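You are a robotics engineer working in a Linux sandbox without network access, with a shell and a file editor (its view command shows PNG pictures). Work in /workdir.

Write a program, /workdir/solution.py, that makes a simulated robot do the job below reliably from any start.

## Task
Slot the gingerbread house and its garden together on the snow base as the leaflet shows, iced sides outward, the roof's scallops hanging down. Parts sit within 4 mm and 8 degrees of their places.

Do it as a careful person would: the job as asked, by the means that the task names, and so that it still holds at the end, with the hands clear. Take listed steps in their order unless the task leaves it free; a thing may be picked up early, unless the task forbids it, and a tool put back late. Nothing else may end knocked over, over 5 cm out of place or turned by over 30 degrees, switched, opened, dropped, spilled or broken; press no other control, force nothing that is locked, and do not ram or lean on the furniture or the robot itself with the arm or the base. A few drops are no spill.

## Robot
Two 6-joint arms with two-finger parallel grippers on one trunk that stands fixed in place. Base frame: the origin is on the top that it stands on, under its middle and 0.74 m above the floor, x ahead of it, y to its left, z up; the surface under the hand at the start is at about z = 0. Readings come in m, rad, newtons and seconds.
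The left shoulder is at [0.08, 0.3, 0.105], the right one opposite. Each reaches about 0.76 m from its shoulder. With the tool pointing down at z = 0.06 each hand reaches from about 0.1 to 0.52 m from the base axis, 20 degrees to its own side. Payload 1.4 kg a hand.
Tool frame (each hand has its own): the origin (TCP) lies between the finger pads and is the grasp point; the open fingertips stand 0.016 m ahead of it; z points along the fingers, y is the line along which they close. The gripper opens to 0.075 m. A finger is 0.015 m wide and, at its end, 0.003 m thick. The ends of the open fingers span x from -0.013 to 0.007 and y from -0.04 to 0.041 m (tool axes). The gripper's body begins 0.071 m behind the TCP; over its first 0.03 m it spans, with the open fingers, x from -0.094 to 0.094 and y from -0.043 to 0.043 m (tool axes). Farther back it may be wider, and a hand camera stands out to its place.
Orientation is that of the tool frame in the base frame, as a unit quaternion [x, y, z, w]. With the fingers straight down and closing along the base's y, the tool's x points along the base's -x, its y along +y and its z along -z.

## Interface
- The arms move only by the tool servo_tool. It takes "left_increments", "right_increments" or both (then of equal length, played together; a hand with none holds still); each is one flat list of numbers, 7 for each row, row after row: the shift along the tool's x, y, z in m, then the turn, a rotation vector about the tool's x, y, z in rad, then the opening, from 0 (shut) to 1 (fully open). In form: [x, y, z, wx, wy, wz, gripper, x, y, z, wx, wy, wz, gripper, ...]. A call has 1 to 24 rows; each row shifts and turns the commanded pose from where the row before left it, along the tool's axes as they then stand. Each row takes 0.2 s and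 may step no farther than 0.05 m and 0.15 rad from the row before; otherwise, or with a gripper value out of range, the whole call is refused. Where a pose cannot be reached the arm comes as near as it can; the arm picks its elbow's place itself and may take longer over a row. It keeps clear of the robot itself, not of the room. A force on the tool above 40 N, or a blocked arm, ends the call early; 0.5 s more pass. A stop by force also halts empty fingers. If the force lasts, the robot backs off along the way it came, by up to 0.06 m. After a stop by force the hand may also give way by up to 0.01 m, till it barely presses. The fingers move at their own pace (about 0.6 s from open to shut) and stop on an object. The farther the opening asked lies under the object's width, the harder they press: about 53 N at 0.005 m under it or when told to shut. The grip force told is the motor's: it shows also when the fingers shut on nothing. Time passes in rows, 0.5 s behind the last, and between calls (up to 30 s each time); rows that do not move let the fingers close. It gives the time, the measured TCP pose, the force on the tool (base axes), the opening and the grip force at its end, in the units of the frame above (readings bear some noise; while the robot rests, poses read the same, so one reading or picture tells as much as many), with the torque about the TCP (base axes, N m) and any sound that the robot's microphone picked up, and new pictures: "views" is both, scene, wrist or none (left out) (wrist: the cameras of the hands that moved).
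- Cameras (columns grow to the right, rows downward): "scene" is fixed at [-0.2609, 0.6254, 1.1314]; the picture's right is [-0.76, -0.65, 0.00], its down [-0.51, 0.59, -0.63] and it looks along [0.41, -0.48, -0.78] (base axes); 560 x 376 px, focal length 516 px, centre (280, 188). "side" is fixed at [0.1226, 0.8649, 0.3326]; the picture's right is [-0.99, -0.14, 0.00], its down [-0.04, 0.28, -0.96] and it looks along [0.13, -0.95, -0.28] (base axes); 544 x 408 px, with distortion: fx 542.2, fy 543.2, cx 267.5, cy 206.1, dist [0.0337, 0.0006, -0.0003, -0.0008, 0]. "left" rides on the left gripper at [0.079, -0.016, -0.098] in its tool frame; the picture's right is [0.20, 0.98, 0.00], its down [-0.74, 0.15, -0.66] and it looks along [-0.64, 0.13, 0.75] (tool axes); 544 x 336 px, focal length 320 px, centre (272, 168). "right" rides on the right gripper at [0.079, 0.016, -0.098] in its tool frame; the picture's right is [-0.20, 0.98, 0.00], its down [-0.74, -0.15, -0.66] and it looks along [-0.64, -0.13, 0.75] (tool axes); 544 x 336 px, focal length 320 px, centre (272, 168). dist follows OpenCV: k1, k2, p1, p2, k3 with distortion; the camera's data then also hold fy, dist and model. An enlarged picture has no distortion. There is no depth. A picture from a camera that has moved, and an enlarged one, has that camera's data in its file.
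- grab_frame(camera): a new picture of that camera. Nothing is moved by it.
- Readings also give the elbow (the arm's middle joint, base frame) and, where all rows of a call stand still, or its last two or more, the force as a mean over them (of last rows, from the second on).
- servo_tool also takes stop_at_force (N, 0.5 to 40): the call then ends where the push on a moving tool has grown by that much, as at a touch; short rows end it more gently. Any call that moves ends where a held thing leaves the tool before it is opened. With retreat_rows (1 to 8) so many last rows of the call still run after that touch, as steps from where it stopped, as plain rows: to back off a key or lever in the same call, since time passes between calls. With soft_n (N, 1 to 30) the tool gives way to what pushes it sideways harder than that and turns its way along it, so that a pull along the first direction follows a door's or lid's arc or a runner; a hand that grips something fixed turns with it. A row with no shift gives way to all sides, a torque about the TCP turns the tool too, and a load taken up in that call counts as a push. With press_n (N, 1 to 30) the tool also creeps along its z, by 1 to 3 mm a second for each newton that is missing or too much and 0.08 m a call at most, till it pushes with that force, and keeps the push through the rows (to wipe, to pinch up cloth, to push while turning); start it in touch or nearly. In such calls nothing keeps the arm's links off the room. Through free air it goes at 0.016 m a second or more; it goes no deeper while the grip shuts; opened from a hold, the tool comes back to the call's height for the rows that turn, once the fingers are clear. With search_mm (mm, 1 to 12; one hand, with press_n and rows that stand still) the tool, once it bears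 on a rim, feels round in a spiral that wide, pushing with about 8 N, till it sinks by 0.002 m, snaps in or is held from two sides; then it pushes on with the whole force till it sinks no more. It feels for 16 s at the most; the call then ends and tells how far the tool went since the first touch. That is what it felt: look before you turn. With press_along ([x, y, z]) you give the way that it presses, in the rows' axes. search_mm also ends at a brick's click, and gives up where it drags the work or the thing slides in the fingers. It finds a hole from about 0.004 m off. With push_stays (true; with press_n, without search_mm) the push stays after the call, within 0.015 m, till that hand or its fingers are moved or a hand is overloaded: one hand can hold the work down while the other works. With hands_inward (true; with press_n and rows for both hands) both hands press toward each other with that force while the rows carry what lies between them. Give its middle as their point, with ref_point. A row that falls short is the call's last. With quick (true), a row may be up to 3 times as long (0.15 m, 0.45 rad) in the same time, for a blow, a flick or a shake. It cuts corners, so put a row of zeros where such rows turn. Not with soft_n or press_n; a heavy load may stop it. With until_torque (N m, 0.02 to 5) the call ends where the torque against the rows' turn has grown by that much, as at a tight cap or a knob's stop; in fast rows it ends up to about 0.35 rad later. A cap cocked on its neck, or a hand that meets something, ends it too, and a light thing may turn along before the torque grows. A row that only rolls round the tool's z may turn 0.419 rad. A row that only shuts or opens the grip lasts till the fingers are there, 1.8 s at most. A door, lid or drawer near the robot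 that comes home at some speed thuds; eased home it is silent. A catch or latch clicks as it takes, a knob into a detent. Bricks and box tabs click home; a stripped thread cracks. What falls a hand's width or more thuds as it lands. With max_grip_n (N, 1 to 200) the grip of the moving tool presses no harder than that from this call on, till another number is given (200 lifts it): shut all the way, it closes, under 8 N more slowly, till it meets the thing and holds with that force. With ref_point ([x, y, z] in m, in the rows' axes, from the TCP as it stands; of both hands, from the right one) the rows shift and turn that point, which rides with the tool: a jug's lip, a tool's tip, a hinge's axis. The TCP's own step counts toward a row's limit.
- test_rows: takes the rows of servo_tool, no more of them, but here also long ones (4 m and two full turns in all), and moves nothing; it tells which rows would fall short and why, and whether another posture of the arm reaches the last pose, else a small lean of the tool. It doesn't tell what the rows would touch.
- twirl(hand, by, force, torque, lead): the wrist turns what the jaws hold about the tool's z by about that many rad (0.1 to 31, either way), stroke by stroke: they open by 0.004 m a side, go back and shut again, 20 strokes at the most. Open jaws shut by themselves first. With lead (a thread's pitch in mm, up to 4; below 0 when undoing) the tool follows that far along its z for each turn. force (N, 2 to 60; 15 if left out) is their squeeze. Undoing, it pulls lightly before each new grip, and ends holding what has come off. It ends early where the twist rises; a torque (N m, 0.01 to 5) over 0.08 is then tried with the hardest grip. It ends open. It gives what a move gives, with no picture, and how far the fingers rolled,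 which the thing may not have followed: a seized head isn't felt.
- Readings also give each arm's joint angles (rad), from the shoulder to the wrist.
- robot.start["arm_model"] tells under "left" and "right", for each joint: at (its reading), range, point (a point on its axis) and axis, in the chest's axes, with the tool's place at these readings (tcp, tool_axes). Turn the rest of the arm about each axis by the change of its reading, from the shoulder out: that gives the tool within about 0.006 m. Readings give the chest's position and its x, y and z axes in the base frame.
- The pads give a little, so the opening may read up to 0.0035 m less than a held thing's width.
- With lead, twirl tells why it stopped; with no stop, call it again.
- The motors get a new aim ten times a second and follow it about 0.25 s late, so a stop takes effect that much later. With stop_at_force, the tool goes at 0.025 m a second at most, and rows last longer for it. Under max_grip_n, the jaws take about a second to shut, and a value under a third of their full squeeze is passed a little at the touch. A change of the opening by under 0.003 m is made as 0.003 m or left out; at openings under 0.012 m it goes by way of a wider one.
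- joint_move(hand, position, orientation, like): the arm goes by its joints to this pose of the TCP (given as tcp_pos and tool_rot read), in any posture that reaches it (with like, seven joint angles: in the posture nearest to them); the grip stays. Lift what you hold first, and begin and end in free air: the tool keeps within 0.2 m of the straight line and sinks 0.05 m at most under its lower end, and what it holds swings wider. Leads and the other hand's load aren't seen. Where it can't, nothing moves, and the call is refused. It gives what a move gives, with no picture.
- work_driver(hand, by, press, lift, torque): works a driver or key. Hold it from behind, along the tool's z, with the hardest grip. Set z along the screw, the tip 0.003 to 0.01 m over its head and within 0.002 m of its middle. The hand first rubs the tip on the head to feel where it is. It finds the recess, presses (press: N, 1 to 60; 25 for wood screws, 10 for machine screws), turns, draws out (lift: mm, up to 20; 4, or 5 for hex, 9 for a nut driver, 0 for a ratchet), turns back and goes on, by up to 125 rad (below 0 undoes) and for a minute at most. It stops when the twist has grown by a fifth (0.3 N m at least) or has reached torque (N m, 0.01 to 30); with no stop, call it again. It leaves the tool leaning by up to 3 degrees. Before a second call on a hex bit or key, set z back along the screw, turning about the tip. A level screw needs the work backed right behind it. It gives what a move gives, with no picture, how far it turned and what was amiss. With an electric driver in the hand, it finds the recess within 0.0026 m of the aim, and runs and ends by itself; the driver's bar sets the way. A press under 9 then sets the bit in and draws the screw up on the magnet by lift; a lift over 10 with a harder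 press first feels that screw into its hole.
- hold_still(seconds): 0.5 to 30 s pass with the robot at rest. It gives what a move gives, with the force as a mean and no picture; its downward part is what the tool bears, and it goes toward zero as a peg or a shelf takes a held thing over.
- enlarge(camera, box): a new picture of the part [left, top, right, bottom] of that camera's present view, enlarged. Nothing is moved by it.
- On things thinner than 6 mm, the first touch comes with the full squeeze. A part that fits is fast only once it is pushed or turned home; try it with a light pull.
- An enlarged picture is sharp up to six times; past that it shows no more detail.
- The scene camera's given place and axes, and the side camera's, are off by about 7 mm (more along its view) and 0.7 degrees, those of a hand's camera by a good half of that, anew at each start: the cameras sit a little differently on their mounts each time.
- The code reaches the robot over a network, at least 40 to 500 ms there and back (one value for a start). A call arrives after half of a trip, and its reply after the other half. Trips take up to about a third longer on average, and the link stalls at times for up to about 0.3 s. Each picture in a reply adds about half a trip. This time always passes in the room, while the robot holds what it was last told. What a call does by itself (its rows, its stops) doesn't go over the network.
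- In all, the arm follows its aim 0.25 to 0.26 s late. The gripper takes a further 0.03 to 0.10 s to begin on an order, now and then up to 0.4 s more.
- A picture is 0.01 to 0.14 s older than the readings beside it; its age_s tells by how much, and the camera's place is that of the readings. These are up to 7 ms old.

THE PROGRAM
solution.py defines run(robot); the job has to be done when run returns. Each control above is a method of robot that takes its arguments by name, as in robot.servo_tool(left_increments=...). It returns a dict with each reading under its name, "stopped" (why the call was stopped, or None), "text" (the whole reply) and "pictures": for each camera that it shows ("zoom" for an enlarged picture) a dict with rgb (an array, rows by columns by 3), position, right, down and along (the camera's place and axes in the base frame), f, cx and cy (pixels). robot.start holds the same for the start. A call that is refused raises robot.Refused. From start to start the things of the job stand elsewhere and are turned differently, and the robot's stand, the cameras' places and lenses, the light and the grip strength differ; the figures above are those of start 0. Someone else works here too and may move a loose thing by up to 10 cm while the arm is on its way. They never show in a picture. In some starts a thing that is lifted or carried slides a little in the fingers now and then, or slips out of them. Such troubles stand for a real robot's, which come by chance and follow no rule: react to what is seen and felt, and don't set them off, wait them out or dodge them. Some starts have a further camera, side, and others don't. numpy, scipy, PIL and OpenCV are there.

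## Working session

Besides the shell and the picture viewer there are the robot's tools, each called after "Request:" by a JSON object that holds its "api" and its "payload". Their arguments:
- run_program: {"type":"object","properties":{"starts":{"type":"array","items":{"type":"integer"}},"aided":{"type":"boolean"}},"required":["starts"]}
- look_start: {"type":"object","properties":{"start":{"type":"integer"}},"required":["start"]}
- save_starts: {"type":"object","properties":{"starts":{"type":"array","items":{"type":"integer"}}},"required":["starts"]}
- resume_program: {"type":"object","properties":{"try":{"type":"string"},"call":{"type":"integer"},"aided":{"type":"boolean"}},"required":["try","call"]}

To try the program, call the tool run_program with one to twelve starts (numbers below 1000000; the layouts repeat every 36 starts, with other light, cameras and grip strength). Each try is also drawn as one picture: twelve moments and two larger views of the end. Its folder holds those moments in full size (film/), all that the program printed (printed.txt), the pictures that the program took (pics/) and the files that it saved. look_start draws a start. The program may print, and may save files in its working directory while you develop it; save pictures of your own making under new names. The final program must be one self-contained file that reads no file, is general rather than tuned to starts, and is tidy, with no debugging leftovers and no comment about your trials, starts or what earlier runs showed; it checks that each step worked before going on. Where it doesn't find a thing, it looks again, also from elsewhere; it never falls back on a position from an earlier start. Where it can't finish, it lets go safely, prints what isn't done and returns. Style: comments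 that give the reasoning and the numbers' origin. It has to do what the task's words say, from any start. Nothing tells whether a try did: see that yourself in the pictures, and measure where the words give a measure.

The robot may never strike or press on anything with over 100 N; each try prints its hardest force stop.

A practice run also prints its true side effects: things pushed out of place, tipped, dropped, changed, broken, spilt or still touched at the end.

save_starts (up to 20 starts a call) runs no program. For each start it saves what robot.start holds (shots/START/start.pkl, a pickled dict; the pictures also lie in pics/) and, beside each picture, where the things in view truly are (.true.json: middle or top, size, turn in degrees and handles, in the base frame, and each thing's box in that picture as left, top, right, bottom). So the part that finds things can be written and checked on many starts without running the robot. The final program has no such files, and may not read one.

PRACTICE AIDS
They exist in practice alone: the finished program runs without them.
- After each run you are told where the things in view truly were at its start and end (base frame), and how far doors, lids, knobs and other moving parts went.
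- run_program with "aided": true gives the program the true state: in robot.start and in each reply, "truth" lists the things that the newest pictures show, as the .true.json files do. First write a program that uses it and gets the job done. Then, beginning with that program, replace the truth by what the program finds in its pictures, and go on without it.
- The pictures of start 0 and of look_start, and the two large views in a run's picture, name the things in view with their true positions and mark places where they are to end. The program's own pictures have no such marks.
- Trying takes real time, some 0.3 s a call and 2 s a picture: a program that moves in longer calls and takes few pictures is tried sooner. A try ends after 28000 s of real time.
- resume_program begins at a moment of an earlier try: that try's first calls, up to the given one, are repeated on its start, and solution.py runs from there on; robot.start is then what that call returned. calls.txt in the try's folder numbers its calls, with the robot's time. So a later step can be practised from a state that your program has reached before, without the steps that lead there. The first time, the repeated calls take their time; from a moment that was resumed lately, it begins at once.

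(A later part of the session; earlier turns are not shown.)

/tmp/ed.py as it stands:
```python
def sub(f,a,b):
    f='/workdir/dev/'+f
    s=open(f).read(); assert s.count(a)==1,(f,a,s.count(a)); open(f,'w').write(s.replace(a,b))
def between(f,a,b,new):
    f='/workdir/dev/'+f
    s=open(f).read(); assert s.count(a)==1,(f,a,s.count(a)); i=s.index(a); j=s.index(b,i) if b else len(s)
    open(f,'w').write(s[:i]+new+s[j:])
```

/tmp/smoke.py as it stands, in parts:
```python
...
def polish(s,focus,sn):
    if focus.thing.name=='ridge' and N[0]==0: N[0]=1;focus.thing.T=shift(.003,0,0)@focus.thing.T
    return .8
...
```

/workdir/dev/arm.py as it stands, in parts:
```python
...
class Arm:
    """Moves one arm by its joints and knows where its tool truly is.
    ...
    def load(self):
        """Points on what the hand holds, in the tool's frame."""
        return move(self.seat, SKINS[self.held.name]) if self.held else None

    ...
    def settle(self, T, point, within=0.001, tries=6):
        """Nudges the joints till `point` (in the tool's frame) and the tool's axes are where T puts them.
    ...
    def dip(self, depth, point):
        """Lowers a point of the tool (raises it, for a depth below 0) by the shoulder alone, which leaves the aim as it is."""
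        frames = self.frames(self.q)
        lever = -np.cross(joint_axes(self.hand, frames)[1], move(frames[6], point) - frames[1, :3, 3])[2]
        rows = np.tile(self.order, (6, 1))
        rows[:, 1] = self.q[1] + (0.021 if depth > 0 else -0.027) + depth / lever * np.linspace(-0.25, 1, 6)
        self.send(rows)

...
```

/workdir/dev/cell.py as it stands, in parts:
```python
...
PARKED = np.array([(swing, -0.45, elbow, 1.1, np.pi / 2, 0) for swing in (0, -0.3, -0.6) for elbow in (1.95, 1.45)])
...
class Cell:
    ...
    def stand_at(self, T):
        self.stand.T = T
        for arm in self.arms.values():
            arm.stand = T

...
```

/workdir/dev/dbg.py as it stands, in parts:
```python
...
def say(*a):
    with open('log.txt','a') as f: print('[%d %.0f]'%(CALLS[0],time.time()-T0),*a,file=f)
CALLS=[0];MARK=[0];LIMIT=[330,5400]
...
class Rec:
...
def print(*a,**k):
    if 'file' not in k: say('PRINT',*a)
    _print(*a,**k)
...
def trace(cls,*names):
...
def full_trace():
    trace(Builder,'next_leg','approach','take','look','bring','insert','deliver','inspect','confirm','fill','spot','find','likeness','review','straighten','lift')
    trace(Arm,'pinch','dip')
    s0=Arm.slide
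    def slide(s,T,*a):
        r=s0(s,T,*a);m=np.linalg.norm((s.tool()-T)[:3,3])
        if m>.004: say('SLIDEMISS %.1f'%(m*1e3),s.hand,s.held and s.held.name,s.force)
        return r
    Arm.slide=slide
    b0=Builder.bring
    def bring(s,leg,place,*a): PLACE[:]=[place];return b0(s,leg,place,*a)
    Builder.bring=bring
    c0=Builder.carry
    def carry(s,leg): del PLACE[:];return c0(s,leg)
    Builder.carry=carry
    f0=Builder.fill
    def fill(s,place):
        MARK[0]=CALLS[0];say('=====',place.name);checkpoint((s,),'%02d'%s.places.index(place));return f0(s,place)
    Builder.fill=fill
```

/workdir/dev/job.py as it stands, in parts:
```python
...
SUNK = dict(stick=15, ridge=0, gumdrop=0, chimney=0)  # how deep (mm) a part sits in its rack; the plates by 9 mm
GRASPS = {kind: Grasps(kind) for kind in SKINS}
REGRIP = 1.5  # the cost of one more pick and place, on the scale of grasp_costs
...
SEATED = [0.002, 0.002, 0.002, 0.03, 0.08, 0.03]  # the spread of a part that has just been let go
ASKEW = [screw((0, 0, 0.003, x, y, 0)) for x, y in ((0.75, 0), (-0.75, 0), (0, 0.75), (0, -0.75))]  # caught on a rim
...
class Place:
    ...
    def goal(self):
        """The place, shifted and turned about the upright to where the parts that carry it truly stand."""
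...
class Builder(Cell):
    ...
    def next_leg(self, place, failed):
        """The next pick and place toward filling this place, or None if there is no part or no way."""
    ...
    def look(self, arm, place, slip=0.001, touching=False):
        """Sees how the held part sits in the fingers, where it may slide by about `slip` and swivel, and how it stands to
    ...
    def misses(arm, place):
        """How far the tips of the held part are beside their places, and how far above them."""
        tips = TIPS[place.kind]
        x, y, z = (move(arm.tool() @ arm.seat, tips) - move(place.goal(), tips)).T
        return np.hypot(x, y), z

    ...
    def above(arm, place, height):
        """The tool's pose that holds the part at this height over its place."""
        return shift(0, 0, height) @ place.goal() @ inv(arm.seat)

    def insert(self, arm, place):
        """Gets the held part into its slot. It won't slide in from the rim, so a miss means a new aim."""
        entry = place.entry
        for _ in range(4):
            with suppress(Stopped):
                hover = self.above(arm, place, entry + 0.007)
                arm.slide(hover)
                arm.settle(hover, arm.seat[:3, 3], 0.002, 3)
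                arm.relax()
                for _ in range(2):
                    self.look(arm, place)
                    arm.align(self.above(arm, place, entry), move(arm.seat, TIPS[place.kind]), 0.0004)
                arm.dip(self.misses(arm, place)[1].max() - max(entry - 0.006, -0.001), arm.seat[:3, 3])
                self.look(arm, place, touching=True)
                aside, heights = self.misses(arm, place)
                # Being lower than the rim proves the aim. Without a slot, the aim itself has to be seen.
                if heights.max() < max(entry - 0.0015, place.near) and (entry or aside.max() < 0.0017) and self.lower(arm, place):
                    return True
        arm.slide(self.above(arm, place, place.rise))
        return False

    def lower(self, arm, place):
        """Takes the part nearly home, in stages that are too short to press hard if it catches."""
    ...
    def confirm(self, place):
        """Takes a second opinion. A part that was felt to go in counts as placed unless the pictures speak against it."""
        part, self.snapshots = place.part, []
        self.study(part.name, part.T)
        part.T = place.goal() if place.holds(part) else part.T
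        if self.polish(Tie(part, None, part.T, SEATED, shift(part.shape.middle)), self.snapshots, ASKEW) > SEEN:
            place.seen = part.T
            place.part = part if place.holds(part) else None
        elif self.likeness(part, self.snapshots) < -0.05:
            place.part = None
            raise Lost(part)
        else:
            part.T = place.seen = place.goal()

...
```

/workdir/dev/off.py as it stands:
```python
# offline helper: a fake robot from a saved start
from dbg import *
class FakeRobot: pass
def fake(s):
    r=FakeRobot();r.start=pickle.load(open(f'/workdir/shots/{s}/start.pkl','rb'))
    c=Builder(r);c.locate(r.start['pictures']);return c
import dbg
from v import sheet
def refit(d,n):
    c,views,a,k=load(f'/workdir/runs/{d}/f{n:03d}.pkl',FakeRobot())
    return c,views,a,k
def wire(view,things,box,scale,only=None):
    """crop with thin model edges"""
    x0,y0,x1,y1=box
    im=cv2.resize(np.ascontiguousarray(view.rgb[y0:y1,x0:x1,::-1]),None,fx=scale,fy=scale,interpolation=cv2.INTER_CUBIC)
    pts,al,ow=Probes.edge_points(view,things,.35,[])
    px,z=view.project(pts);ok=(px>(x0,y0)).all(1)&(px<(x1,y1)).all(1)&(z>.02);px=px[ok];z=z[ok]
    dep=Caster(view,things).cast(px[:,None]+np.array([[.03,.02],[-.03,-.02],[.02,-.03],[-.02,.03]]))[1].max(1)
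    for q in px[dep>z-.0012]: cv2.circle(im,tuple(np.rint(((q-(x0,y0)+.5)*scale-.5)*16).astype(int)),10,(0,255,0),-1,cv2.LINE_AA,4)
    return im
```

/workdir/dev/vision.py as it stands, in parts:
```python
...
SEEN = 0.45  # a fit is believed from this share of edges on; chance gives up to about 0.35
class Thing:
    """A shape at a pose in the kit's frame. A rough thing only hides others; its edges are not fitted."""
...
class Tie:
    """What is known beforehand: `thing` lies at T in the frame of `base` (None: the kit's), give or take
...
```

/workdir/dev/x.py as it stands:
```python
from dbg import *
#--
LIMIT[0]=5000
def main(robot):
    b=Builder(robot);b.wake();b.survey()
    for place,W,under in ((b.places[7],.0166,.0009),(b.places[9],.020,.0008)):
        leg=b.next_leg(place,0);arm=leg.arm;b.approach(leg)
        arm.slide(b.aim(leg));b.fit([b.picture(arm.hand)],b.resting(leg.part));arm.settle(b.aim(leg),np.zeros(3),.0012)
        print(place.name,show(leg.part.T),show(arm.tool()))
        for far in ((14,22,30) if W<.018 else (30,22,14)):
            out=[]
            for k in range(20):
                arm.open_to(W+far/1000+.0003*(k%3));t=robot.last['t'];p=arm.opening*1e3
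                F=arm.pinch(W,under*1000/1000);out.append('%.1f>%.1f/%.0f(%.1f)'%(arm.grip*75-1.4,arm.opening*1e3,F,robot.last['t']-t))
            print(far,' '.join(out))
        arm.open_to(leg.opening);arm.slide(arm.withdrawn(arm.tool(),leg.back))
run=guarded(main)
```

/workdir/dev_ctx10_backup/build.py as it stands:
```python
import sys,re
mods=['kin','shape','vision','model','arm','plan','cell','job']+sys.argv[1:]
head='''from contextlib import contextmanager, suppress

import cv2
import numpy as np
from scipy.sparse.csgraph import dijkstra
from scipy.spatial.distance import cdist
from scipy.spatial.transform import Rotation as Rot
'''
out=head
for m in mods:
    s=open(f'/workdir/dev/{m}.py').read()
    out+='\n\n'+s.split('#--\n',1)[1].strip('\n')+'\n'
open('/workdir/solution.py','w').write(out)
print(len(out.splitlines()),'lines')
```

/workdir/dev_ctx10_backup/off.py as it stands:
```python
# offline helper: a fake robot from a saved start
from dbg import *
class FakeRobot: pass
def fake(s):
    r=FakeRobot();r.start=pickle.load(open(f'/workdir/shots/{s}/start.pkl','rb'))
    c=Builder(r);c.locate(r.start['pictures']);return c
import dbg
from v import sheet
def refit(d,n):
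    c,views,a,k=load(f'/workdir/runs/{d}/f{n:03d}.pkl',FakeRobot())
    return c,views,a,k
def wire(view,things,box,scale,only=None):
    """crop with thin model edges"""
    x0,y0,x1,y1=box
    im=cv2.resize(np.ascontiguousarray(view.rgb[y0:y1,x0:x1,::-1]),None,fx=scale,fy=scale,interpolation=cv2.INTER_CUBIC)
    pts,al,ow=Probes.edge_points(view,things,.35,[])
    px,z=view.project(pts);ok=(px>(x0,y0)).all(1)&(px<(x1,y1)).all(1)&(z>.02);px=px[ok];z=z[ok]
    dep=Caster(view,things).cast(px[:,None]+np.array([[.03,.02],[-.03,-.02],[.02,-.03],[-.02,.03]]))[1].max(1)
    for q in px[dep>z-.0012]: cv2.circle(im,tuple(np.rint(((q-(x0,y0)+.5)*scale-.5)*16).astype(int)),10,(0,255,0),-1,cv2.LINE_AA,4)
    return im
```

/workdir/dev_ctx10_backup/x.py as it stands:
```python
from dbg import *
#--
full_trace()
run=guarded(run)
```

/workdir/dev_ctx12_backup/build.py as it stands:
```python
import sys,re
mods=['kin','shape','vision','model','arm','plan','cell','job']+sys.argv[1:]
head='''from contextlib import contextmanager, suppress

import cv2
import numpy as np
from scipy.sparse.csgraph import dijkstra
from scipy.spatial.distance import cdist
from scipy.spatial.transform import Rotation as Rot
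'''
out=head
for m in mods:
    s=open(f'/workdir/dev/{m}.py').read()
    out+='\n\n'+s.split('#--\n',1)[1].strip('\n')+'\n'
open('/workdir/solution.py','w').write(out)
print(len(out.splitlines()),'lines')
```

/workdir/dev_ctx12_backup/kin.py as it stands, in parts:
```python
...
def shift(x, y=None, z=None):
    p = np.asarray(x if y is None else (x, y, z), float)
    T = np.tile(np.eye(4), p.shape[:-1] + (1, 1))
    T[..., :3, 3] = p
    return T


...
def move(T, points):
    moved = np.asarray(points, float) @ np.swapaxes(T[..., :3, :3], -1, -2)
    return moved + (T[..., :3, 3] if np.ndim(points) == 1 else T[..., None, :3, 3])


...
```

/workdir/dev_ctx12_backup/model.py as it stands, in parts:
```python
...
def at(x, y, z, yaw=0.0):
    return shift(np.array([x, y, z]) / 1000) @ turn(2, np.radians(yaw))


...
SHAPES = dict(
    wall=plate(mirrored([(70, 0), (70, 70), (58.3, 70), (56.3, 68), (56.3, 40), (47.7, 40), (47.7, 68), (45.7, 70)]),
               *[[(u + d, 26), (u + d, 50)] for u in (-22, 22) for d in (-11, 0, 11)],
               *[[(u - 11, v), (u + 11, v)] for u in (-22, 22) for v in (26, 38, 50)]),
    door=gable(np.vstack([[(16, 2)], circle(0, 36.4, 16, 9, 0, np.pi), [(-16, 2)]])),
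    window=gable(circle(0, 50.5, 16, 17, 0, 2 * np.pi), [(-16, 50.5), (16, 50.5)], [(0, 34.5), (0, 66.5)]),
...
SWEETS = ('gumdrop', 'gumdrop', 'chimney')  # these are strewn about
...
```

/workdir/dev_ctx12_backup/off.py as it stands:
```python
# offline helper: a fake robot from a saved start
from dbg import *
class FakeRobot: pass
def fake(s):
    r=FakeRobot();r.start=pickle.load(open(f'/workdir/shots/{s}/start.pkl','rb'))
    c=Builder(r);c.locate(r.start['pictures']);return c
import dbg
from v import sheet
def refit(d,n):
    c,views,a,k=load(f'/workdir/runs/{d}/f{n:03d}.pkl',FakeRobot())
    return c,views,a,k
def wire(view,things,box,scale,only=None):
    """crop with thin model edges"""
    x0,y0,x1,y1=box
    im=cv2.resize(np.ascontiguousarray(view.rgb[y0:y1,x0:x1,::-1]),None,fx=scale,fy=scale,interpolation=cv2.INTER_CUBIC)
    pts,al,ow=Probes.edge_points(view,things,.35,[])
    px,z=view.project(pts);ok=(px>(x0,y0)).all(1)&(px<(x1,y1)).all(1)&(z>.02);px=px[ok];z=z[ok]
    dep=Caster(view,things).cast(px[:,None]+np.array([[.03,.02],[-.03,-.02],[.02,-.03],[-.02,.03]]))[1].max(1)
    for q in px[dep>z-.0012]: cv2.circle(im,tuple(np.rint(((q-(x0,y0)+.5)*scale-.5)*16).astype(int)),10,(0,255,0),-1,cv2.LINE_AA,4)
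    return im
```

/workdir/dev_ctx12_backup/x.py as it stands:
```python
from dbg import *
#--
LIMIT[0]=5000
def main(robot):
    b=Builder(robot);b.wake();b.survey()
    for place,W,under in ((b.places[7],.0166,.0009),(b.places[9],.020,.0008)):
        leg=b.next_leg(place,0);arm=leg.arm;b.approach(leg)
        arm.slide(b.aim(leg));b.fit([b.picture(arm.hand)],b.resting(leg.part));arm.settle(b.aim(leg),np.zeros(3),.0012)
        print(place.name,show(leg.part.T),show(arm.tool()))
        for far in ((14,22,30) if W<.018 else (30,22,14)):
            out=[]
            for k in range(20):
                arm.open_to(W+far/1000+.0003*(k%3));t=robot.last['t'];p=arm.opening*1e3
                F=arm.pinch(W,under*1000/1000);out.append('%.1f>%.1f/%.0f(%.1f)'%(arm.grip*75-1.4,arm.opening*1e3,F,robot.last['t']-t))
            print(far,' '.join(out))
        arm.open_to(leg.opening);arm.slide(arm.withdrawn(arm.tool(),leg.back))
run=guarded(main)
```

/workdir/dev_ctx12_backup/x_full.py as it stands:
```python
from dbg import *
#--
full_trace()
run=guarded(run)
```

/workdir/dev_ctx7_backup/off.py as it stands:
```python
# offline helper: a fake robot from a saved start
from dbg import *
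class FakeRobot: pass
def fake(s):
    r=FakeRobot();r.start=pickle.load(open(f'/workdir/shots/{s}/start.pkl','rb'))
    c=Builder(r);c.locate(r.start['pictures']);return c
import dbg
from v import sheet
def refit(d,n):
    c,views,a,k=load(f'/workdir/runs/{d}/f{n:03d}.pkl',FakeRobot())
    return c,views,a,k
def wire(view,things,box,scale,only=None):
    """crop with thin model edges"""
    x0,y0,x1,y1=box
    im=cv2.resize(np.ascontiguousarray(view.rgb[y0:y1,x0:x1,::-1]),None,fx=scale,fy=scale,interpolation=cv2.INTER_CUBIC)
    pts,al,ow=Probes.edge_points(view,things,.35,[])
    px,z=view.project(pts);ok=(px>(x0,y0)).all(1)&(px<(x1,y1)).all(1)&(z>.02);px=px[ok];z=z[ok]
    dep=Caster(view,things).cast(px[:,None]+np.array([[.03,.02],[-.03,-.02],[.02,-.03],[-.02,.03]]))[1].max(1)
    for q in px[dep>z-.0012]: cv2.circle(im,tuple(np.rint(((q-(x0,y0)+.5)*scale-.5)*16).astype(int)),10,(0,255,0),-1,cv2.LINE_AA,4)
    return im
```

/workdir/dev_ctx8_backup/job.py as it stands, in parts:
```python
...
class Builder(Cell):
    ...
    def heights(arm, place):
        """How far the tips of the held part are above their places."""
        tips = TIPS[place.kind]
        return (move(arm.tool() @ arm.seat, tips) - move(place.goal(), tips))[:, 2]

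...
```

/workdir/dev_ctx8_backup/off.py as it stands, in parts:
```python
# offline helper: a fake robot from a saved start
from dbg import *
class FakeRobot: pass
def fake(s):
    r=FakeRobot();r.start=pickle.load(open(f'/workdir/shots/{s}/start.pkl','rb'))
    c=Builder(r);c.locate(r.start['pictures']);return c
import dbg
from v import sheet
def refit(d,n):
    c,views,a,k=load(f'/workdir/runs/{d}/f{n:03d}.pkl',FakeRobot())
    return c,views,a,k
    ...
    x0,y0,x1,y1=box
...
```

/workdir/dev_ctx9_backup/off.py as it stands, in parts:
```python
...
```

```bash
cd /workdir; cat > /tmp/e3.py <<'E'
import sys; sys.path.insert(0,'/tmp')
from ed import *
sub('job.py','''        if self.polish(Tie(part, None, part.T, SEATED, shift(part.shape.middle)), self.snapshots, ASKEW) > SEEN:
''','''        focus = Tie(part, None, part.T, SEATED, shift(part.shape.middle))
        if self.polish(focus, self.snapshots, ASKEW if part.name in SWEETS else ()) > SEEN:
''')
sub('job.py','''                if heights.max() < max(entry - 0.0015, place.near) and (entry or aside.max() < 0.0017) and self.lower(arm, place):
                    return True
        arm.slide(self.above(arm, place, place.rise))
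        return False
''','''                entered = heights.max() < max(entry - 0.0015, place.near) and (entry or aside.max() < 0.0017)
                if entered and (entry < MESH or self.mesh(arm, place)) and self.lower(arm, place):
                    return True
        arm.slide(self.above(arm, place, place.rise))
        return False

    def mesh(self, arm, place):
        """A gable has to find the walls' slots once more, half way down. There is no room for a run-up in there,
        so the aim is mended by nudges."""
        point = move(arm.seat, (0, 0, 0.016))
        for _ in range(4):
            arm.slide(self.above(arm, place, MESH + 0.007), 0.002)
            self.look(arm, place, touching=True)
            arm.settle(self.above(arm, place, max(self.misses(arm, place)[1].mean(), MESH + 0.003)), point, 0.0008)
            arm.dip(self.misses(arm, place)[1].max() - MESH + 0.008, point)
            self.look(arm, place, touching=True)
            if self.misses(arm, place)[1].max() < MESH - 0.004:
                return True
        return False
''')
sub('job.py','''GRASPS = {''','''MESH = 0.03  # the height over its place at which a gable's slots reach the foot of the walls' slots
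GRASPS = {''')
sub('dbg.py',"'straighten','lift')","'straighten','lift','mesh')")
sub('dbg.py',"trace(Arm,'pinch','dip')","trace(Arm,'pinch','dip')\n    t0=Arm.settle\n    def settle(s,T,p,*a):\n        c=CALLS[0];r=t0(s,T,p,*a);say('  settle (%d)'%(CALLS[0]-c),r*1e3,a);return r\n    Arm.settle=settle")
E
python3 /tmp/e3.py; sed -i 's/s.q=s.order-s.FRICTION\*s.heading/s.q=s.order-s.friction(s.order)*s.heading/; s/^Arm.settle=.*/Arm.settle=lambda s,T,*a:s.follow([s.joints(T)])/; s/def polish(s,focus,sn):/def polish(s,focus,sn,*a):/' /tmp/smoke.py; time python3 /tmp/smoke.py; grep -E 'next_leg|!|mesh' /tmp/smoke/log.txt | cut -c1-220
```

```text
left wall: zero-size array to reduction operation minimum which has no identity
left wall: zero-size array to reduction operation minimum which has no identity
left wall: zero-size array to reduction operation minimum which has no identity
left wall: zero-size array to reduction operation minimum which has no identity
left wall: zero-size array to reduction operation minimum which has no identity
left wall: zero-size array to reduction operation minimum which has no identity
left wall: zero-size array to reduction operation minimum which has no identity
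left wall: zero-size array to reduction operation minimum which has no identity
right wall: zero-size array to reduction operation minimum which has no identity
right wall: zero-size array to reduction operation minimum which has no identity
right wall: zero-size array to reduction operation minimum which has no identity
right wall: zero-size array to reduction operation minimum which has no identity
right wall: zero-size array to reduction operation minimum which has no identity
right wall: zero-size array to reduction operation minimum which has no identity
right wall: zero-size array to reduction operation minimum which has no identity
right wall: zero-size array to reduction operation minimum which has no identity
left stick: zero-size array to reduction operation minimum which has no identity
left stick: zero-size array to reduction operation minimum which has no identity
left stick: zero-size array to reduction operation minimum which has no identity
left stick: zero-size array to reduction operation minimum which has no identity
left stick: zero-size array to reduction operation minimum which has no identity
left stick: zero-size array to reduction operation minimum which has no identity
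left stick: zero-size array to reduction operation minimum which has no identity
left stick: zero-size array to reduction operation minimum which has no identity
right stick: zero-size array to reduction operation minimum which has no identity
right stick: zero-size array to reduction operation minimum which has no identity
right stick: zero-size array to reduction operation minimum which has no identity
right stick: zero-size array to reduction operation minimum which has no identity
right stick: zero-size array to reduction operation minimum which has no identity
right stick: zero-size array to reduction operation minimum which has no identity
right stick: zero-size array to reduction operation minimum which has no identity
right stick: zero-size array to reduction operation minimum which has no identity
man: zero-size array to reduction operation minimum which has no identity
man: zero-size array to reduction operation minimum which has no identity
left fence: zero-size array to reduction operation minimum which has no identity
left fence: zero-size array to reduction operation minimum which has no identity
left fence: zero-size array to reduction operation minimum which has no identity
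left fence: zero-size array to reduction operation minimum which has no identity
left fence: zero-size array to reduction operation minimum which has no identity
left fence: zero-size array to reduction operation minimum which has no identity
left fence: zero-size array to reduction operation minimum which has no identity
left fence: zero-size array to reduction operation minimum which has no identity
right fence: zero-size array to reduction operation minimum which has no identity
right fence: zero-size array to reduction operation minimum which has no identity
right fence: zero-size array to reduction operation minimum which has no identity
right fence: zero-size array to reduction operation minimum which has no identity
right fence: zero-size array to reduction operation minimum which has no identity
right fence: zero-size array to reduction operation minimum which has no identity
right fence: zero-size array to reduction operation minimum which has no identity
right fence: zero-size array to reduction operation minimum which has no identity
left wall: zero-size array to reduction operation minimum which has no identity
left wall: zero-size array to reduction operation minimum which has no identity
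left wall: zero-size array to reduction operation minimum which has no identity
left wall: zero-size array to reduction operation minimum which has no identity
left wall: zero-size array to reduction operation minimum which has no identity
left wall: zero-size array to reduction operation minimum which has no identity
left wall: zero-size array to reduction operation minimum which has no identity
left wall: zero-size array to reduction operation minimum which has no identity
right wall: zero-size array to reduction operation minimum which has no identity
right wall: zero-size array to reduction operation minimum which has no identity
right wall: zero-size array to reduction operation minimum which has no identity
right wall: zero-size array to reduction operation minimum which has no identity
right wall: zero-size array to reduction operation minimum which has no identity
right wall: zero-size array to reduction operation minimum which has no identity
right wall: zero-size array to reduction operation minimum which has no identity
right wall: zero-size array to reduction operation minimum which has no identity
left stick: zero-size array to reduction operation minimum which has no identity
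left stick: zero-size array to reduction operation minimum which has no identity
left stick: zero-size array to reduction operation minimum which has no identity
left stick: zero-size array to reduction operation minimum which has no identity
left stick: zero-size array to reduction operation minimum which has no identity
left stick: zero-size array to reduction operation minimum which has no identity
left stick: zero-size array to reduction operation minimum which has no identity
left stick: zero-size array to reduction operation minimum which has no identity
right stick: zero-size array to reduction operation minimum which has no identity
right stick: zero-size array to reduction operation minimum which has no identity
right stick: zero-size array to reduction operation minimum which has no identity
right stick: zero-size array to reduction operation minimum which has no identity
right stick: zero-size array to reduction operation minimum which has no identity
right stick: zero-size array to reduction operation minimum which has no identity
right stick: zero-size array to reduction operation minimum which has no identity
right stick: zero-size array to reduction operation minimum which has no identity
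left fence: zero-size array to reduction operation minimum which has no identity
left fence: zero-size array to reduction operation minimum which has no identity
left fence: zero-size array to reduction operation minimum which has no identity
left fence: zero-size array to reduction operation minimum which has no identity
left fence: zero-size array to reduction operation minimum which has no identity
left fence: zero-size array to reduction operation minimum which has no identity
left fence: zero-size array to reduction operation minimum which has no identity
left fence: zero-size array to reduction operation minimum which has no identity
right fence: zero-size array to reduction operation minimum which has no identity
right fence: zero-size array to reduction operation minimum which has no identity
right fence: zero-size array to reduction operation minimum which has no identity
right fence: zero-size array to reduction operation minimum which has no identity
right fence: zero-size array to reduction operation minimum which has no identity
right fence: zero-size array to reduction operation minimum which has no identity
right fence: zero-size array to reduction operation minimum which has no identity
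right fence: zero-size array to reduction operation minimum which has no identity
left wall: zero-size array to reduction operation minimum which has no identity
left wall: zero-size array to reduction operation minimum which has no identity
left wall: zero-size array to reduction operation minimum which has no identity
left wall: zero-size array to reduction operation minimum which has no identity
left wall: zero-size array to reduction operation minimum which has no identity
left wall: zero-size array to reduction operation minimum which has no identity
left wall: zero-size array to reduction operation minimum which has no identity
left wall: zero-size array to reduction operation minimum which has no identity
right wall: zero-size array to reduction operation minimum which has no identity
right wall: zero-size array to reduction operation minimum which has no identity
right wall: zero-size array to reduction operation minimum which has no identity
right wall: zero-size array to reduction operation minimum which has no identity
right wall: zero-size array to reduction operation minimum which has no identity
right wall: zero-size array to reduction operation minimum which has no identity
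right wall: zero-size array to reduction operation minimum which has no identity
right wall: zero-size array to reduction operation minimum which has no identity
left stick: zero-size array to reduction operation minimum which has no identity
left stick: zero-size array to reduction operation minimum which has no identity
left stick: zero-size array to reduction operation minimum which has no identity
left stick: zero-size array to reduction operation minimum which has no identity
left stick: zero-size array to reduction operation minimum which has no identity
left stick: zero-size array to reduction operation minimum which has no identity
left stick: zero-size array to reduction operation minimum which has no identity
left stick: zero-size array to reduction operation minimum which has no identity
right stick: zero-size array to reduction operation minimum which has no identity
right stick: zero-size array to reduction operation minimum which has no identity
right stick: zero-size array to reduction operation minimum which has no identity
right stick: zero-size array to reduction operation minimum which has no identity
right stick: zero-size array to reduction operation minimum which has no identity
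right stick: zero-size array to reduction operation minimum which has no identity
right stick: zero-size array to reduction operation minimum which has no identity
right stick: zero-size array to reduction operation minimum which has no identity
left fence: zero-size array to reduction operation minimum which has no identity
left fence: zero-size array to reduction operation minimum which has no identity
left fence: zero-size array to reduction operation minimum which has no identity
left fence: zero-size array to reduction operation minimum which has no identity
left fence: zero-size array to reduction operation minimum which has no identity
left fence: zero-size array to reduction operation minimum which has no identity
left fence: zero-size array to reduction operation minimum which has no identity
left fence: zero-size array to reduction operation minimum which has no identity
right fence: zero-size array to reduction operation minimum which has no identity
right fence: zero-size array to reduction operation minimum which has no identity
right fence: zero-size array to reduction operation minimum which has no identity
right fence: zero-size array to reduction operation minimum which has no identity
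right fence: zero-size array to reduction operation minimum which has no identity
right fence: zero-size array to reduction operation minimum which has no identity
right fence: zero-size array to reduction operation minimum which has no identity
right fence: zero-size array to reduction operation minimum which has no identity
left wall: zero-size array to reduction operation minimum which has no identity
left wall: zero-size array to reduction operation minimum which has no identity
left wall: zero-size array to reduction operation minimum which has no identity
left wall: zero-size array to reduction operation minimum which has no identity
left wall: zero-size array to reduction operation minimum which has no identity
left wall: zero-size array to reduction operation minimum which has no identity
left wall: zero-size array to reduction operation minimum which has no identity
left wall: zero-size array to reduction operation minimum which has no identity
right wall: zero-size array to reduction operation minimum which has no identity
right wall: zero-size array to reduction operation minimum which has no identity
right wall: zero-size array to reduction operation minimum which has no identity
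right wall: zero-size array to reduction operation minimum which has no identity
right wall: zero-size array to reduction operation minimum which has no identity
right wall: zero-size array to reduction operation minimum which has no identity
right wall: zero-size array to reduction operation minimum which has no identity
right wall: zero-size array to reduction operation minimum which has no identity
left stick: zero-size array to reduction operation minimum which has no identity
left stick: zero-size array to reduction operation minimum which has no identity
left stick: zero-size array to reduction operation minimum which has no identity
left stick: zero-size array to reduction operation minimum which has no identity
left stick: zero-size array to reduction operation minimum which has no identity
left stick: zero-size array to reduction operation minimum which has no identity
left stick: zero-size array to reduction operation minimum which has no identity
left stick: zero-size array to reduction operation minimum which has no identity
right stick: zero-size array to reduction operation minimum which has no identity
right stick: zero-size array to reduction operation minimum which has no identity
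right stick: zero-size array to reduction operation minimum which has no identity
right stick: zero-size array to reduction operation minimum which has no identity
right stick: zero-size array to reduction operation minimum which has no identity
right stick: zero-size array to reduction operation minimum which has no identity
right stick: zero-size array to reduction operation minimum which has no identity
right stick: zero-size array to reduction operation minimum which has no identity
left fence: zero-size array to reduction operation minimum which has no identity
left fence: zero-size array to reduction operation minimum which has no identity
left fence: zero-size array to reduction operation minimum which has no identity
left fence: zero-size array to reduction operation minimum which has no identity
left fence: zero-size array to reduction operation minimum which has no identity
left fence: zero-size array to reduction operation minimum which has no identity
left fence: zero-size array to reduction operation minimum which has no identity
< truncated lines 186-432 >
...t_leg ValueError ['zero-size array to reduction operation minimum which has no identity'] Traceback (most recent call last):
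  File "/workdir/dev/job.py", line 161, in next_leg
[0 104]   ! next_leg ValueError ['zero-size array to reduction operation minimum which has no identity'] Traceback (most recent call last):
  File "/workdir/dev/job.py", line 161, in next_leg
[0 105]   ! next_leg ValueError ['zero-size array to reduction operation minimum which has no identity'] Traceback (most recent call last):
  File "/workdir/dev/job.py", line 161, in next_leg
[0 106]   ! next_leg ValueError ['zero-size array to reduction operation minimum which has no identity'] Traceback (most recent call last):
  File "/workdir/dev/job.py", line 161, in next_leg
[0 107]   ! next_leg ValueError ['zero-size array to reduction operation minimum which has no identity'] Traceback (most recent call last):
  File "/workdir/dev/job.py", line 161, in next_leg
[0 108]   ! next_leg ValueError ['zero-size array to reduction operation minimum which has no identity'] Traceback (most recent call last):
  File "/workdir/dev/job.py", line 161, in next_leg
[0 109]   ! next_leg ValueError ['zero-size array to reduction operation minimum which has no identity'] Traceback (most recent call last):
  File "/workdir/dev/job.py", line 161, in next_leg
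[0 110]   ! next_leg ValueError ['zero-size array to reduction operation minimum which has no identity'] Traceback (most recent call last):
  File "/workdir/dev/job.py", line 161, in next_leg
[0 111]   ! next_leg ValueError ['zero-size array to reduction operation minimum which has no identity'] Traceback (most recent call last):
  File "/workdir/dev/job.py", line 161, in next_leg
[0 112]   ! next_leg ValueError ['zero-size array to reduction operation minimum which has no identity'] Traceback (most recent call last):
  File "/workdir/dev/job.py", line 161, in next_leg
[0 113]   ! next_leg ValueError ['zero-size array to reduction operation minimum which has no identity'] Traceback (most recent call last):
  File "/workdir/dev/job.py", line 161, in next_leg
[0 114]   ! next_leg ValueError ['zero-size array to reduction operation minimum which has no identity'] Traceback (most recent call last):
  File "/workdir/dev/job.py", line 161, in next_leg
[0 115]   ! next_leg ValueError ['zero-size array to reduction operation minimum which has no identity'] Traceback (most recent call last):
  File "/workdir/dev/job.py", line 161, in next_leg
[0 116]   ! next_leg ValueError ['zero-size array to reduction operation minimum which has no identity'] Traceback (most recent call last):
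  File "/workdir/dev/job.py", line 161, in next_leg
[0 116]   ! next_leg ValueError ['zero-size array to reduction operation minimum which has no identity'] Traceback (most recent call last):
  File "/workdir/dev/job.py", line 161, in next_leg
[0 116]   ! next_leg ValueError ['zero-size array to reduction operation minimum which has no identity'] Traceback (most recent call last):
  File "/workdir/dev/job.py", line 161, in next_leg
[0 116]   ! next_leg ValueError ['zero-size array to reduction operation minimum which has no identity'] Traceback (most recent call last):
  File "/workdir/dev/job.py", line 161, in next_leg
[0 116]   ! next_leg ValueError ['zero-size array to reduction operation minimum which has no identity'] Traceback (most recent call last):
  File "/workdir/dev/job.py", line 161, in next_leg
[0 116]   ! next_leg ValueError ['zero-size array to reduction operation minimum which has no identity'] Traceback (most recent call last):
  File "/workdir/dev/job.py", line 161, in next_leg
[0 116]   ! next_leg ValueError ['zero-size array to reduction operation minimum which has no identity'] Traceback (most recent call last):
  File "/workdir/dev/job.py", line 161, in next_leg
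[0 116]   ! next_leg ValueError ['zero-size array to reduction operation minimum which has no identity'] Traceback (most recent call last):
  File "/workdir/dev/job.py", line 161, in next_leg
[0 116]   ! next_leg ValueError ['zero-size array to reduction operation minimum which has no identity'] Traceback (most recent call last):
  File "/workdir/dev/job.py", line 161, in next_leg
[0 116]   ! next_leg ValueError ['zero-size array to reduction operation minimum which has no identity'] Traceback (most recent call last):
  File "/workdir/dev/job.py", line 161, in next_leg
[0 116]   ! next_leg ValueError ['zero-size array to reduction operation minimum which has no identity'] Traceback (most recent call last):
  File "/workdir/dev/job.py", line 161, in next_leg
[0 116]   ! next_leg ValueError ['zero-size array to reduction operation minimum which has no identity'] Traceback (most recent call last):
  File "/workdir/dev/job.py", line 161, in next_leg
[0 116]   ! next_leg ValueError ['zero-size array to reduction operation minimum which has no identity'] Traceback (most recent call last):
  File "/workdir/dev/job.py", line 161, in next_leg
[0 116]   ! next_leg ValueError ['zero-size array to reduction operation minimum which has no identity'] Traceback (most recent call last):
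  File "/workdir/dev/job.py", line 161, in next_leg
[0 117]   ! next_leg ValueError ['zero-size array to reduction operation minimum which has no identity'] Traceback (most recent call last):
  File "/workdir/dev/job.py", line 161, in next_leg
[0 117]   ! next_leg ValueError ['zero-size array to reduction operation minimum which has no identity'] Traceback (most recent call last):
  File "/workdir/dev/job.py", line 161, in next_leg
[0 117]   ! next_leg ValueError ['zero-size array to reduction operation minimum which has no identity'] Traceback (most recent call last):
  File "/workdir/dev/job.py", line 161, in next_leg
[0 119]   ! next_leg ValueError ['zero-size array to reduction operation minimum which has no identity'] Traceback (most recent call last):
  File "/workdir/dev/job.py", line 161, in next_leg
[0 119]   ! next_leg ValueError ['zero-size array to reduction operation minimum which has no identity'] Traceback (most recent call last):
  File "/workdir/dev/job.py", line 161, in next_leg
[0 120]   ! next_leg ValueError ['zero-size array to reduction operation minimum which has no identity'] Traceback (most recent call last):
  File "/workdir/dev/job.py", line 161, in next_leg
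[0 120]   ! next_leg ValueError ['zero-size array to reduction operation minimum which has no identity'] Traceback (most recent call last):
  File "/workdir/dev/job.py", line 161, in next_leg
[0 121]   ! next_leg ValueError ['zero-size array to reduction operation minimum which has no identity'] Traceback (most recent call last):
  File "/workdir/dev/job.py", line 161, in next_leg
[0 121]   ! next_leg ValueError ['zero-size array to reduction operation minimum which has no identity'] Traceback (most recent call last):
  File "/workdir/dev/job.py", line 161, in next_leg
[0 122]   ! next_leg ValueError ['zero-size array to reduction operation minimum which has no identity'] Traceback (most recent call last):
  File "/workdir/dev/job.py", line 161, in next_leg
[0 123]   ! next_leg ValueError ['zero-size array to reduction operation minimum which has no identity'] Traceback (most recent call last):
  File "/workdir/dev/job.py", line 161, in next_leg
[0 123]   ! next_leg ValueError ['zero-size array to reduction operation minimum which has no identity'] Traceback (most recent call last):
  File "/workdir/dev/job.py", line 161, in next_leg
[0 124]   ! next_leg ValueError ['zero-size array to reduction operation minimum which has no identity'] Traceback (most recent call last):
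  File "/workdir/dev/job.py", line 161, in next_leg
[0 124]   ! next_leg ValueError ['zero-size array to reduction operation minimum which has no identity'] Traceback (most recent call last):
  File "/workdir/dev/job.py", line 161, in next_leg
[0 125]   ! next_leg ValueError ['zero-size array to reduction operation minimum which has no identity'] Traceback (most recent call last):
  File "/workdir/dev/job.py", line 161, in next_leg
[0 125]   ! next_leg ValueError ['zero-size array to reduction operation minimum which has no identity'] Traceback (most recent call last):
  File "/workdir/dev/job.py", line 161, in next_leg
[0 126]   ! next_leg ValueError ['zero-size array to reduction operation minimum which has no identity'] Traceback (most recent call last):
  File "/workdir/dev/job.py", line 161, in next_leg
[0 126]   ! next_leg ValueError ['zero-size array to reduction operation minimum which has no identity'] Traceback (most recent call last):
  File "/workdir/dev/job.py", line 161, in next_leg
[0 127]   ! next_leg ValueError ['zero-size array to reduction operation minimum which has no identity'] Traceback (most recent call last):
  File "/workdir/dev/job.py", line 161, in next_leg
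[0 128]   ! next_leg ValueError ['zero-size array to reduction operation minimum which has no identity'] Traceback (most recent call last):
  File "/workdir/dev/job.py", line 161, in next_leg
[0 129]   ! next_leg ValueError ['zero-size array to reduction operation minimum which has no identity'] Traceback (most recent call last):
  File "/workdir/dev/job.py", line 161, in next_leg
[0 130]   ! next_leg ValueError ['zero-size array to reduction operation minimum which has no identity'] Traceback (most recent call last):
  File "/workdir/dev/job.py", line 161, in next_leg
[0 131]   ! next_leg ValueError ['zero-size array to reduction operation minimum which has no identity'] Traceback (most recent call last):
  File "/workdir/dev/job.py", line 161, in next_leg
[0 132]   ! next_leg ValueError ['zero-size array to reduction operation minimum which has no identity'] Traceback (most recent call last):
  File "/workdir/dev/job.py", line 161, in next_leg
[0 133]   ! next_leg ValueError ['zero-size array to reduction operation minimum which has no identity'] Traceback (most recent call last):
  File "/workdir/dev/job.py", line 161, in next_leg
[0 134]   ! next_leg ValueError ['zero-size array to reduction operation minimum which has no identity'] Traceback (most recent call last):
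  File "/workdir/dev/job.py", line 161, in next_leg
[0 135]   ! next_leg ValueError ['zero-size array to reduction operation minimum which has no identity'] Traceback (most recent call last):
  File "/workdir/dev/job.py", line 161, in next_leg
[0 136]   ! next_leg ValueError ['zero-size array to reduction operation minimum which has no identity'] Traceback (most recent call last):
  File "/workdir/dev/job.py", line 161, in next_leg
[0 137]   ! next_leg ValueError ['zero-size array to reduction operation minimum which has no identity'] Traceback (most recent call last):
  File "/workdir/dev/job.py", line 161, in next_leg
[0 138]   ! next_leg ValueError ['zero-size array to reduction operation minimum which has no identity'] Traceback (most recent call last):
  File "/workdir/dev/job.py", line 161, in next_leg
[0 139]   ! next_leg ValueError ['zero-size array to reduction operation minimum which has no identity'] Traceback (most recent call last):
  File "/workdir/dev/job.py", line 161, in next_leg
[0 140]   ! next_leg ValueError ['zero-size array to reduction operation minimum which has no identity'] Traceback (most recent call last):
  File "/workdir/dev/job.py", line 161, in next_leg
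[0 141]   ! next_leg ValueError ['zero-size array to reduction operation minimum which has no identity'] Traceback (most recent call last):
  File "/workdir/dev/job.py", line 161, in next_leg
[0 142]   ! next_leg ValueError ['zero-size array to reduction operation minimum which has no identity'] Traceback (most recent call last):
  File "/workdir/dev/job.py", line 161, in next_leg
[0 143]   ! next_leg ValueError ['zero-size array to reduction operation minimum which has no identity'] Traceback (most recent call last):
  File "/workdir/dev/job.py", line 161, in next_leg
[0 143]   ! next_leg ValueError ['zero-size array to reduction operation minimum which has no identity'] Traceback (most recent call last):
  File "/workdir/dev/job.py", line 161, in next_leg
[0 143]   ! next_leg ValueError ['zero-size array to reduction operation minimum which has no identity'] Traceback (most recent call last):
  File "/workdir/dev/job.py", line 161, in next_leg
[0 143]   ! next_leg ValueError ['zero-size array to reduction operation minimum which has no identity'] Traceback (most recent call last):
  File "/workdir/dev/job.py", line 161, in next_leg
[0 143]   ! next_leg ValueError ['zero-size array to reduction operation minimum which has no identity'] Traceback (most recent call last):
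  File "/workdir/dev/job.py", line 161, in next_leg
[0 143]   ! next_leg ValueError ['zero-size array to reduction operation minimum which has no identity'] Traceback (most recent call last):
  File "/workdir/dev/job.py", line 161, in next_leg
[0 143]   ! next_leg ValueError ['zero-size array to reduction operation minimum which has no identity'] Traceback (most recent call last):
  File "/workdir/dev/job.py", line 161, in next_leg
[0 143]   ! next_leg ValueError ['zero-size array to reduction operation minimum which has no identity'] Traceback (most recent call last):
  File "/workdir/dev/job.py", line 161, in next_leg
[0 143]   ! next_leg ValueError ['zero-size array to reduction operation minimum which has no identity'] Traceback (most recent call last):
  File "/workdir/dev/job.py", line 161, in next_leg
[0 143]   ! next_leg ValueError ['zero-size array to reduction operation minimum which has no identity'] Traceback (most recent call last):
  File "/workdir/dev/job.py", line 161, in next_leg
[0 143]   ! next_leg ValueError ['zero-size array to reduction operation minimum which has no identity'] Traceback (most recent call last):
  File "/workdir/dev/job.py", line 161, in next_leg
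[0 144]   ! next_leg ValueError ['zero-size array to reduction operation minimum which has no identity'] Traceback (most recent call last):
  File "/workdir/dev/job.py", line 161, in next_leg
[0 144]   ! next_leg ValueError ['zero-size array to reduction operation minimum which has no identity'] Traceback (most recent call last):
  File "/workdir/dev/job.py", line 161, in next_leg
[0 144]   ! next_leg ValueError ['zero-size array to reduction operation minimum which has no identity'] Traceback (most recent call last):
  File "/workdir/dev/job.py", line 161, in next_leg
[0 144]   ! next_leg ValueError ['zero-size array to reduction operation minimum which has no identity'] Traceback (most recent call last):
  File "/workdir/dev/job.py", line 161, in next_leg
[0 144]   ! next_leg ValueError ['zero-size array to reduction operation minimum which has no identity'] Traceback (most recent call last):
  File "/workdir/dev/job.py", line 161, in next_leg
[0 144]   ! next_leg ValueError ['zero-size array to reduction operation minimum which has no identity'] Traceback (most recent call last):
  File "/workdir/dev/job.py", line 161, in next_leg
real	2m26.702s
user	3m55.939s
sys	0m3.510s
```

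```bash
cd /workdir; cat > /tmp/e4.py <<'E'
import sys; sys.path.insert(0,'/tmp')
from ed import *
between('plan.py','''        large = self.radii > 0.02
''','''        return result''','''        large = self.radii > 0.02
        for group in filter(np.any, (large, ~large)):
            middles, radii = self.middles[group], self.radii[group]
            rows = (np.maximum(middles.min(0) - points, points - middles.max(0)).max(1) < within + radii.max()).nonzero()[0]
            for chunk in np.array_split(rows, len(rows) // 20000 + 1):
                result[chunk] = np.minimum(result[chunk], (cdist(points[chunk], middles) - radii).min(1))
''')
E
python3 /tmp/e4.py; export OMP_NUM_THREADS=1 OPENBLAS_NUM_THREADS=1; time python3 /tmp/smoke.py 2>&1 | uniq -c | head -20; grep -E 'next_leg|!|mesh' /tmp/smoke/log.txt | cut -c1-200 | head -30
```

```text
      1 []
[0 3]   > next_leg (0) left wall EMPTY right [240. 250.  12.] [0. 0. 0.] -> left wall [395.  70.  17.] [  0.   0. -90.] grasp [-0.  -1.8 60.8] [-180.   15.  -90.] w7
[0 5]   > next_leg (0) right wall EMPTY left [310. 250.  12.] [0. 0. 0.] -> right wall [395. -20.  17.] [ 0.  0. 90.] grasp [ 0.   3.5 60.1] [180.  30.  90.] w7
[0 7]   > next_leg (0) window gable EMPTY right [ 475. -200.   12.] [0. 0. 0.] -> window gable [447.  25.  27.] [  0.   0. 180.] grasp [ 0.   3.5 60.1] [180.  30.  90.] w7
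[0 9]   > mesh (0) r tips [-0. -0. 22. -0. -0. 22.] rot [-0.  0. -0.] F5.0 f[ 0.2  0.4 -0.1] True
[0 10]   > next_leg (0) door gable EMPTY right [ 400. -200.   12.] [0. 0. 0.] -> door gable [343.  25.  27.] [0. 0. 0.] grasp [-0.  -3.5 84.1] [-180.   30.  -90.] w7
[0 11]   > mesh (0) r tips [-0. -0. 22. -0. -0. 22.] rot [-0.  0. -0.] F5.0 f[ 0.2  0.4 -0.1] True
[0 14]   > next_leg (0) left roof EMPTY right [390. 250.  12.] [0. 0. 0.] -> left roof [395.   89.6  82.2] [  0.  45. -90.] grasp [-0.  -3.5 60.1] [-180.   30.  -90.] w7
[0 16]   > next_leg (0) right roof EMPTY left [465. 250.  12.] [0. 0. 0.] -> right roof [395.  -39.6  82.2] [-0. 45. 90.] grasp [-0.  6. 67.] [180.   0.  90.] w7
[0 22]   > next_leg (0) ridge EMPTY left [300. 392.  19.] [0. 0. 0.] -> rest [275. 230.  21.] [0. 0. 0.] grasp [-0.  0. 18.] [180.   0. 180.] w36
[0 24]   > next_leg (0) ridge EMPTY right [275. 230.  21.] [0. 0. 0.] -> ridge [395.   25.  133.3] [0. 0. 0.] grasp [-3.4  0.  19.6] [180.  15. 180.] w36
[0 35]   > next_leg (0) back gumdrop EMPTY right [ 371. -233.    9.] [0. 0. 0.] -> back gumdrop [426.   25.  141.3] [0. 0. 0.] grasp [-3.4  0.  24.6] [180.  15. 180.] w17
[0 41]   > next_leg (0) front gumdrop EMPTY right [ 486. -354.    9.] [0. 0. 0.] -> front gumdrop [364.   25.  141.3] [0. 0. 0.] grasp [-2.9  1.7 24.6] [180.  15. 150.] w17
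[0 42]   > next_leg (0) chimney EMPTY right [ 300. -300.    9.] [0. 0. 0.] -> chimney [395.   25.  141.3] [0. 0. 0.] grasp [-3.5  0.  32.1] [-180.   30. -180.] w20
[0 46]   > next_leg (0) left stick EMPTY right [ 385. -345.   12.] [0. 0. 0.] -> left stick [302.  51.  17.] [0. 0. 0.] grasp [ 1.5  2.6 47.2] [-180.  -30. -120.] w10
[0 50]   > next_leg (0) right stick EMPTY right [ 455. -345.   12.] [0. 0. 0.] -> right stick [302.  -1.  17.] [0. 0. 0.] grasp [-1.1 -1.1 47.8] [180. -15.  45.] w10
[0 52]   > next_leg (0) tree EMPTY right [ 320. -155.   12.] [0. 0. 0.] -> tree [288.  97.  17.] [0. 0. 0.] grasp [-0.  -1.8 66.8] [-180.   15.  -90.] w7
[0 55]   > next_leg (0) man EMPTY right [ 320. -240.   12.] [0. 0. 0.] -> man [288. -47.  17.] [0. 0. 0.] grasp [-0.  -1.8 66.8] [-180.   15.  -90.] w7
[0 58]   > next_leg (0) left fence EMPTY right [ 240. -245.   12.] [0. 0. 0.] -> left fence [238.  85.  17.] [0. 0. 0.] grasp [-0. -0. 31.] [-180.    0.  -90.] w7
[0 117]   > next_leg (0) right fence EMPTY right [ 240. -155.   12.] [0. 0. 0.] -> right fence [238. -35.  17.] [0. 0. 0.] grasp [-0. -0. 31.] [-180.    0.  -90.] w7
real	2m3.712s
user	2m1.157s
sys	0m1.745s
```

```bash
cd /workdir; cat > /tmp/mc.py <<'E'
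import sys,warnings; sys.path.insert(0,'/workdir/dev'); warnings.simplefilter('ignore')
from off import *
r=FakeRobot();r.start=pickle.load(open('/workdir/shots/0/start.pkl','rb'))
for seed in range(int(sys.argv[1]),int(sys.argv[2])):
    rng=np.random.default_rng(seed)
    c=Builder(r);st=[(0,0),(0,-.05),(.05,.1)][seed%3];c.stand_at(shift(*st,0));c.lost=[]
    for arm in c.arms.values():
        arm.q=PARKED[0].copy();arm.errors=arm.GUESS+arm.DOUBT*rng.standard_normal((6,6))*np.c_[[.9,.5,.5,.4,.5,0]]
    c.parts+= [Thing('chimney',SHAPES['chimney'],at(300,-300,9,rng.uniform(0,90))),Thing('gumdrop',SHAPES['gumdrop'],at(371,-233,9)),Thing('gumdrop',SHAPES['gumdrop'],at(430,-290,9))]
    p0=Builder.plan;LAST=[]
    def plan(*a,**k):
        x=p0(c,*a,**k);LAST.append((x[0],len(a)>4 and not a[4]));return x
    c.plan=plan;out=[];t0=time.time()
    for place in c.places:
        s=''
        for n in range(3):
            del LAST[:];t=time.time();leg=c.next_leg(place,[])
            if not leg: s+='NONE';break
            if n==0: s+='%.1f'%min(x[0] for x in LAST)+'!'*any(x[1] for x in LAST)
            s+=leg.arm.hand[0]+('(%ds)'%(time.time()-t) if time.time()-t>10 else '');leg.part.T=leg.place.goal()
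            if leg.place is place: place.part=leg.part;place.seen=leg.part.T;break
        out.append(s)
    print(seed,st,' '.join(out),'%.0fs'%(time.time()-t0),flush=True)
E
export OMP_NUM_THREADS=1 OPENBLAS_NUM_THREADS=1; (timeout 560 python3 /tmp/mc.py 0 9 > /tmp/mc1.txt 2>&1 &) ; timeout 560 python3 /tmp/mc.py 9 18 > /tmp/mc2.txt 2>&1; sleep 5; echo wall wall window door roof roof ridge gum gum chim stick stick tree man fence fence; cat /tmp/mc1.txt /tmp/mc2.txt | cut -c1-200 | head -30
```

```text
wall wall window door roof roof ridge gum gum chim stick stick tree man fence fence
0 (0, 0) 1.5l 1.5l 5.4rr 1.6r 3.8l(23s)r 4.0l(12s) 2.9l 6.7r(10s)r(10s) 5.7rr 1.7r 1.6r 1.5r 1.6r 1.6r 2.6r 2.3r 90s
1 (0, -0.05) 1.5l 1.8l 5.7rl 1.7l 5.0l(24s) 4.6l(13s) 2.9l 6.1r(10s)r 6.1rr 1.7l 1.6r 1.5r 2.6l 1.6r 3.3r 2.3r 92s
2 (0.05, 0.1) 1.5r 1.8l 2.2r 2.5r 1.7r 4.3l(13s) 4.2lr 4.2r(10s) 3.8r 1.6r 1.6r 1.5r 1.6r 1.6r 2.3r 2.3r 47s
3 (0, 0) 1.5l 1.5l 6.5rl 1.8r 3.8l(23s)r 4.1l(13s) 2.9l 6.6r(11s)r(10s) 6.4rr 1.7r 1.6r 1.5r 1.7r 1.6r 3.3l 2.3r 94s
4 (0, -0.05) 1.5l 1.5l 4.8rl 1.7l 4.9l(27s) 3.7l 2.9l 6.4r(10s)r 5.5rl 3.1rl 1.6r 1.5r 2.5l 1.6r 3.3r 2.3r 77s
5 (0.05, 0.1) 1.5r 1.6l 3.0r 2.6r 1.7r 3.7l 4.5lr 4.7r(10s) 4.1r 1.6r 1.6r 1.5r 1.6r 1.8r 2.3r 2.3r 41s
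6 (0, 0) 1.6l 1.6l 6.0rl 1.7r 3.8l(25s)r 4.4l(12s) 2.9l 6.4r(10s)r(10s) 5.9rr 1.7r 1.6r 1.5r 1.7r 1.6r 3.3r 2.3r 95s
9 (0, 0) 1.5l 1.6l 6.1rl 1.7r 3.8l(23s)r 4.1l(12s) 2.9l 6.6rr 5.9rr 1.7r 1.6r 1.5r 1.6r 1.6r 3.2r 2.3r 87s
10 (0, -0.05) 1.5l 1.5l 5.4rl 1.7l 5.0l(24s)r 4.0l(13s) 2.9l 6.6r(10s)r 5.7rl 1.7l 1.6r 1.5r 2.8l 1.6r 3.3r 2.3r 94s
11 (0.05, 0.1) 1.5r 1.8l 2.9r 2.5r 1.7r 4.3l(12s) 4.3l 4.6r(10s) 4.0r 3.1r 1.6r 1.5r 1.6r 1.7r 2.3r 2.3r 45s
12 (0, 0) 1.6l 1.5l 4.2rr 1.6r 3.8l(25s)r 3.9l 2.9l 6.0r(10s)r(12s) 5.2r 1.6r 1.6r 1.5r 1.6r 1.6r 2.3r 2.3r 81s
13 (0, -0.05) 1.5l 1.6l 4.9rl 1.7r 4.9l(24s)r 3.7l 2.9l 6.1r(12s)r 5.5rl 1.9r 1.6r 1.5r 1.8l 1.6r 3.3l 2.3r 77s
14 (0.05, 0.1) 1.5r 1.8l 1.8r 2.0r 1.7r 4.4l(16s) 3.8lr 3.8r 3.8r 1.6r 1.6r 1.5r 1.6r 1.6r 2.3r 2.3r 40s
15 (0, 0) 1.6l 1.7l 5.9rr 1.6r 3.8l(25s)r 4.5l(13s) 2.9l 5.9r(10s)r 5.9rr 1.7r 1.6r 1.5r 1.6r 1.6r 3.0r 2.3r 93s
```

```bash
cd /workdir/dev; pkill -f mc.py; cp x_full.py x.py; python3 build.py dbg x
```

```text
2265 lines
```

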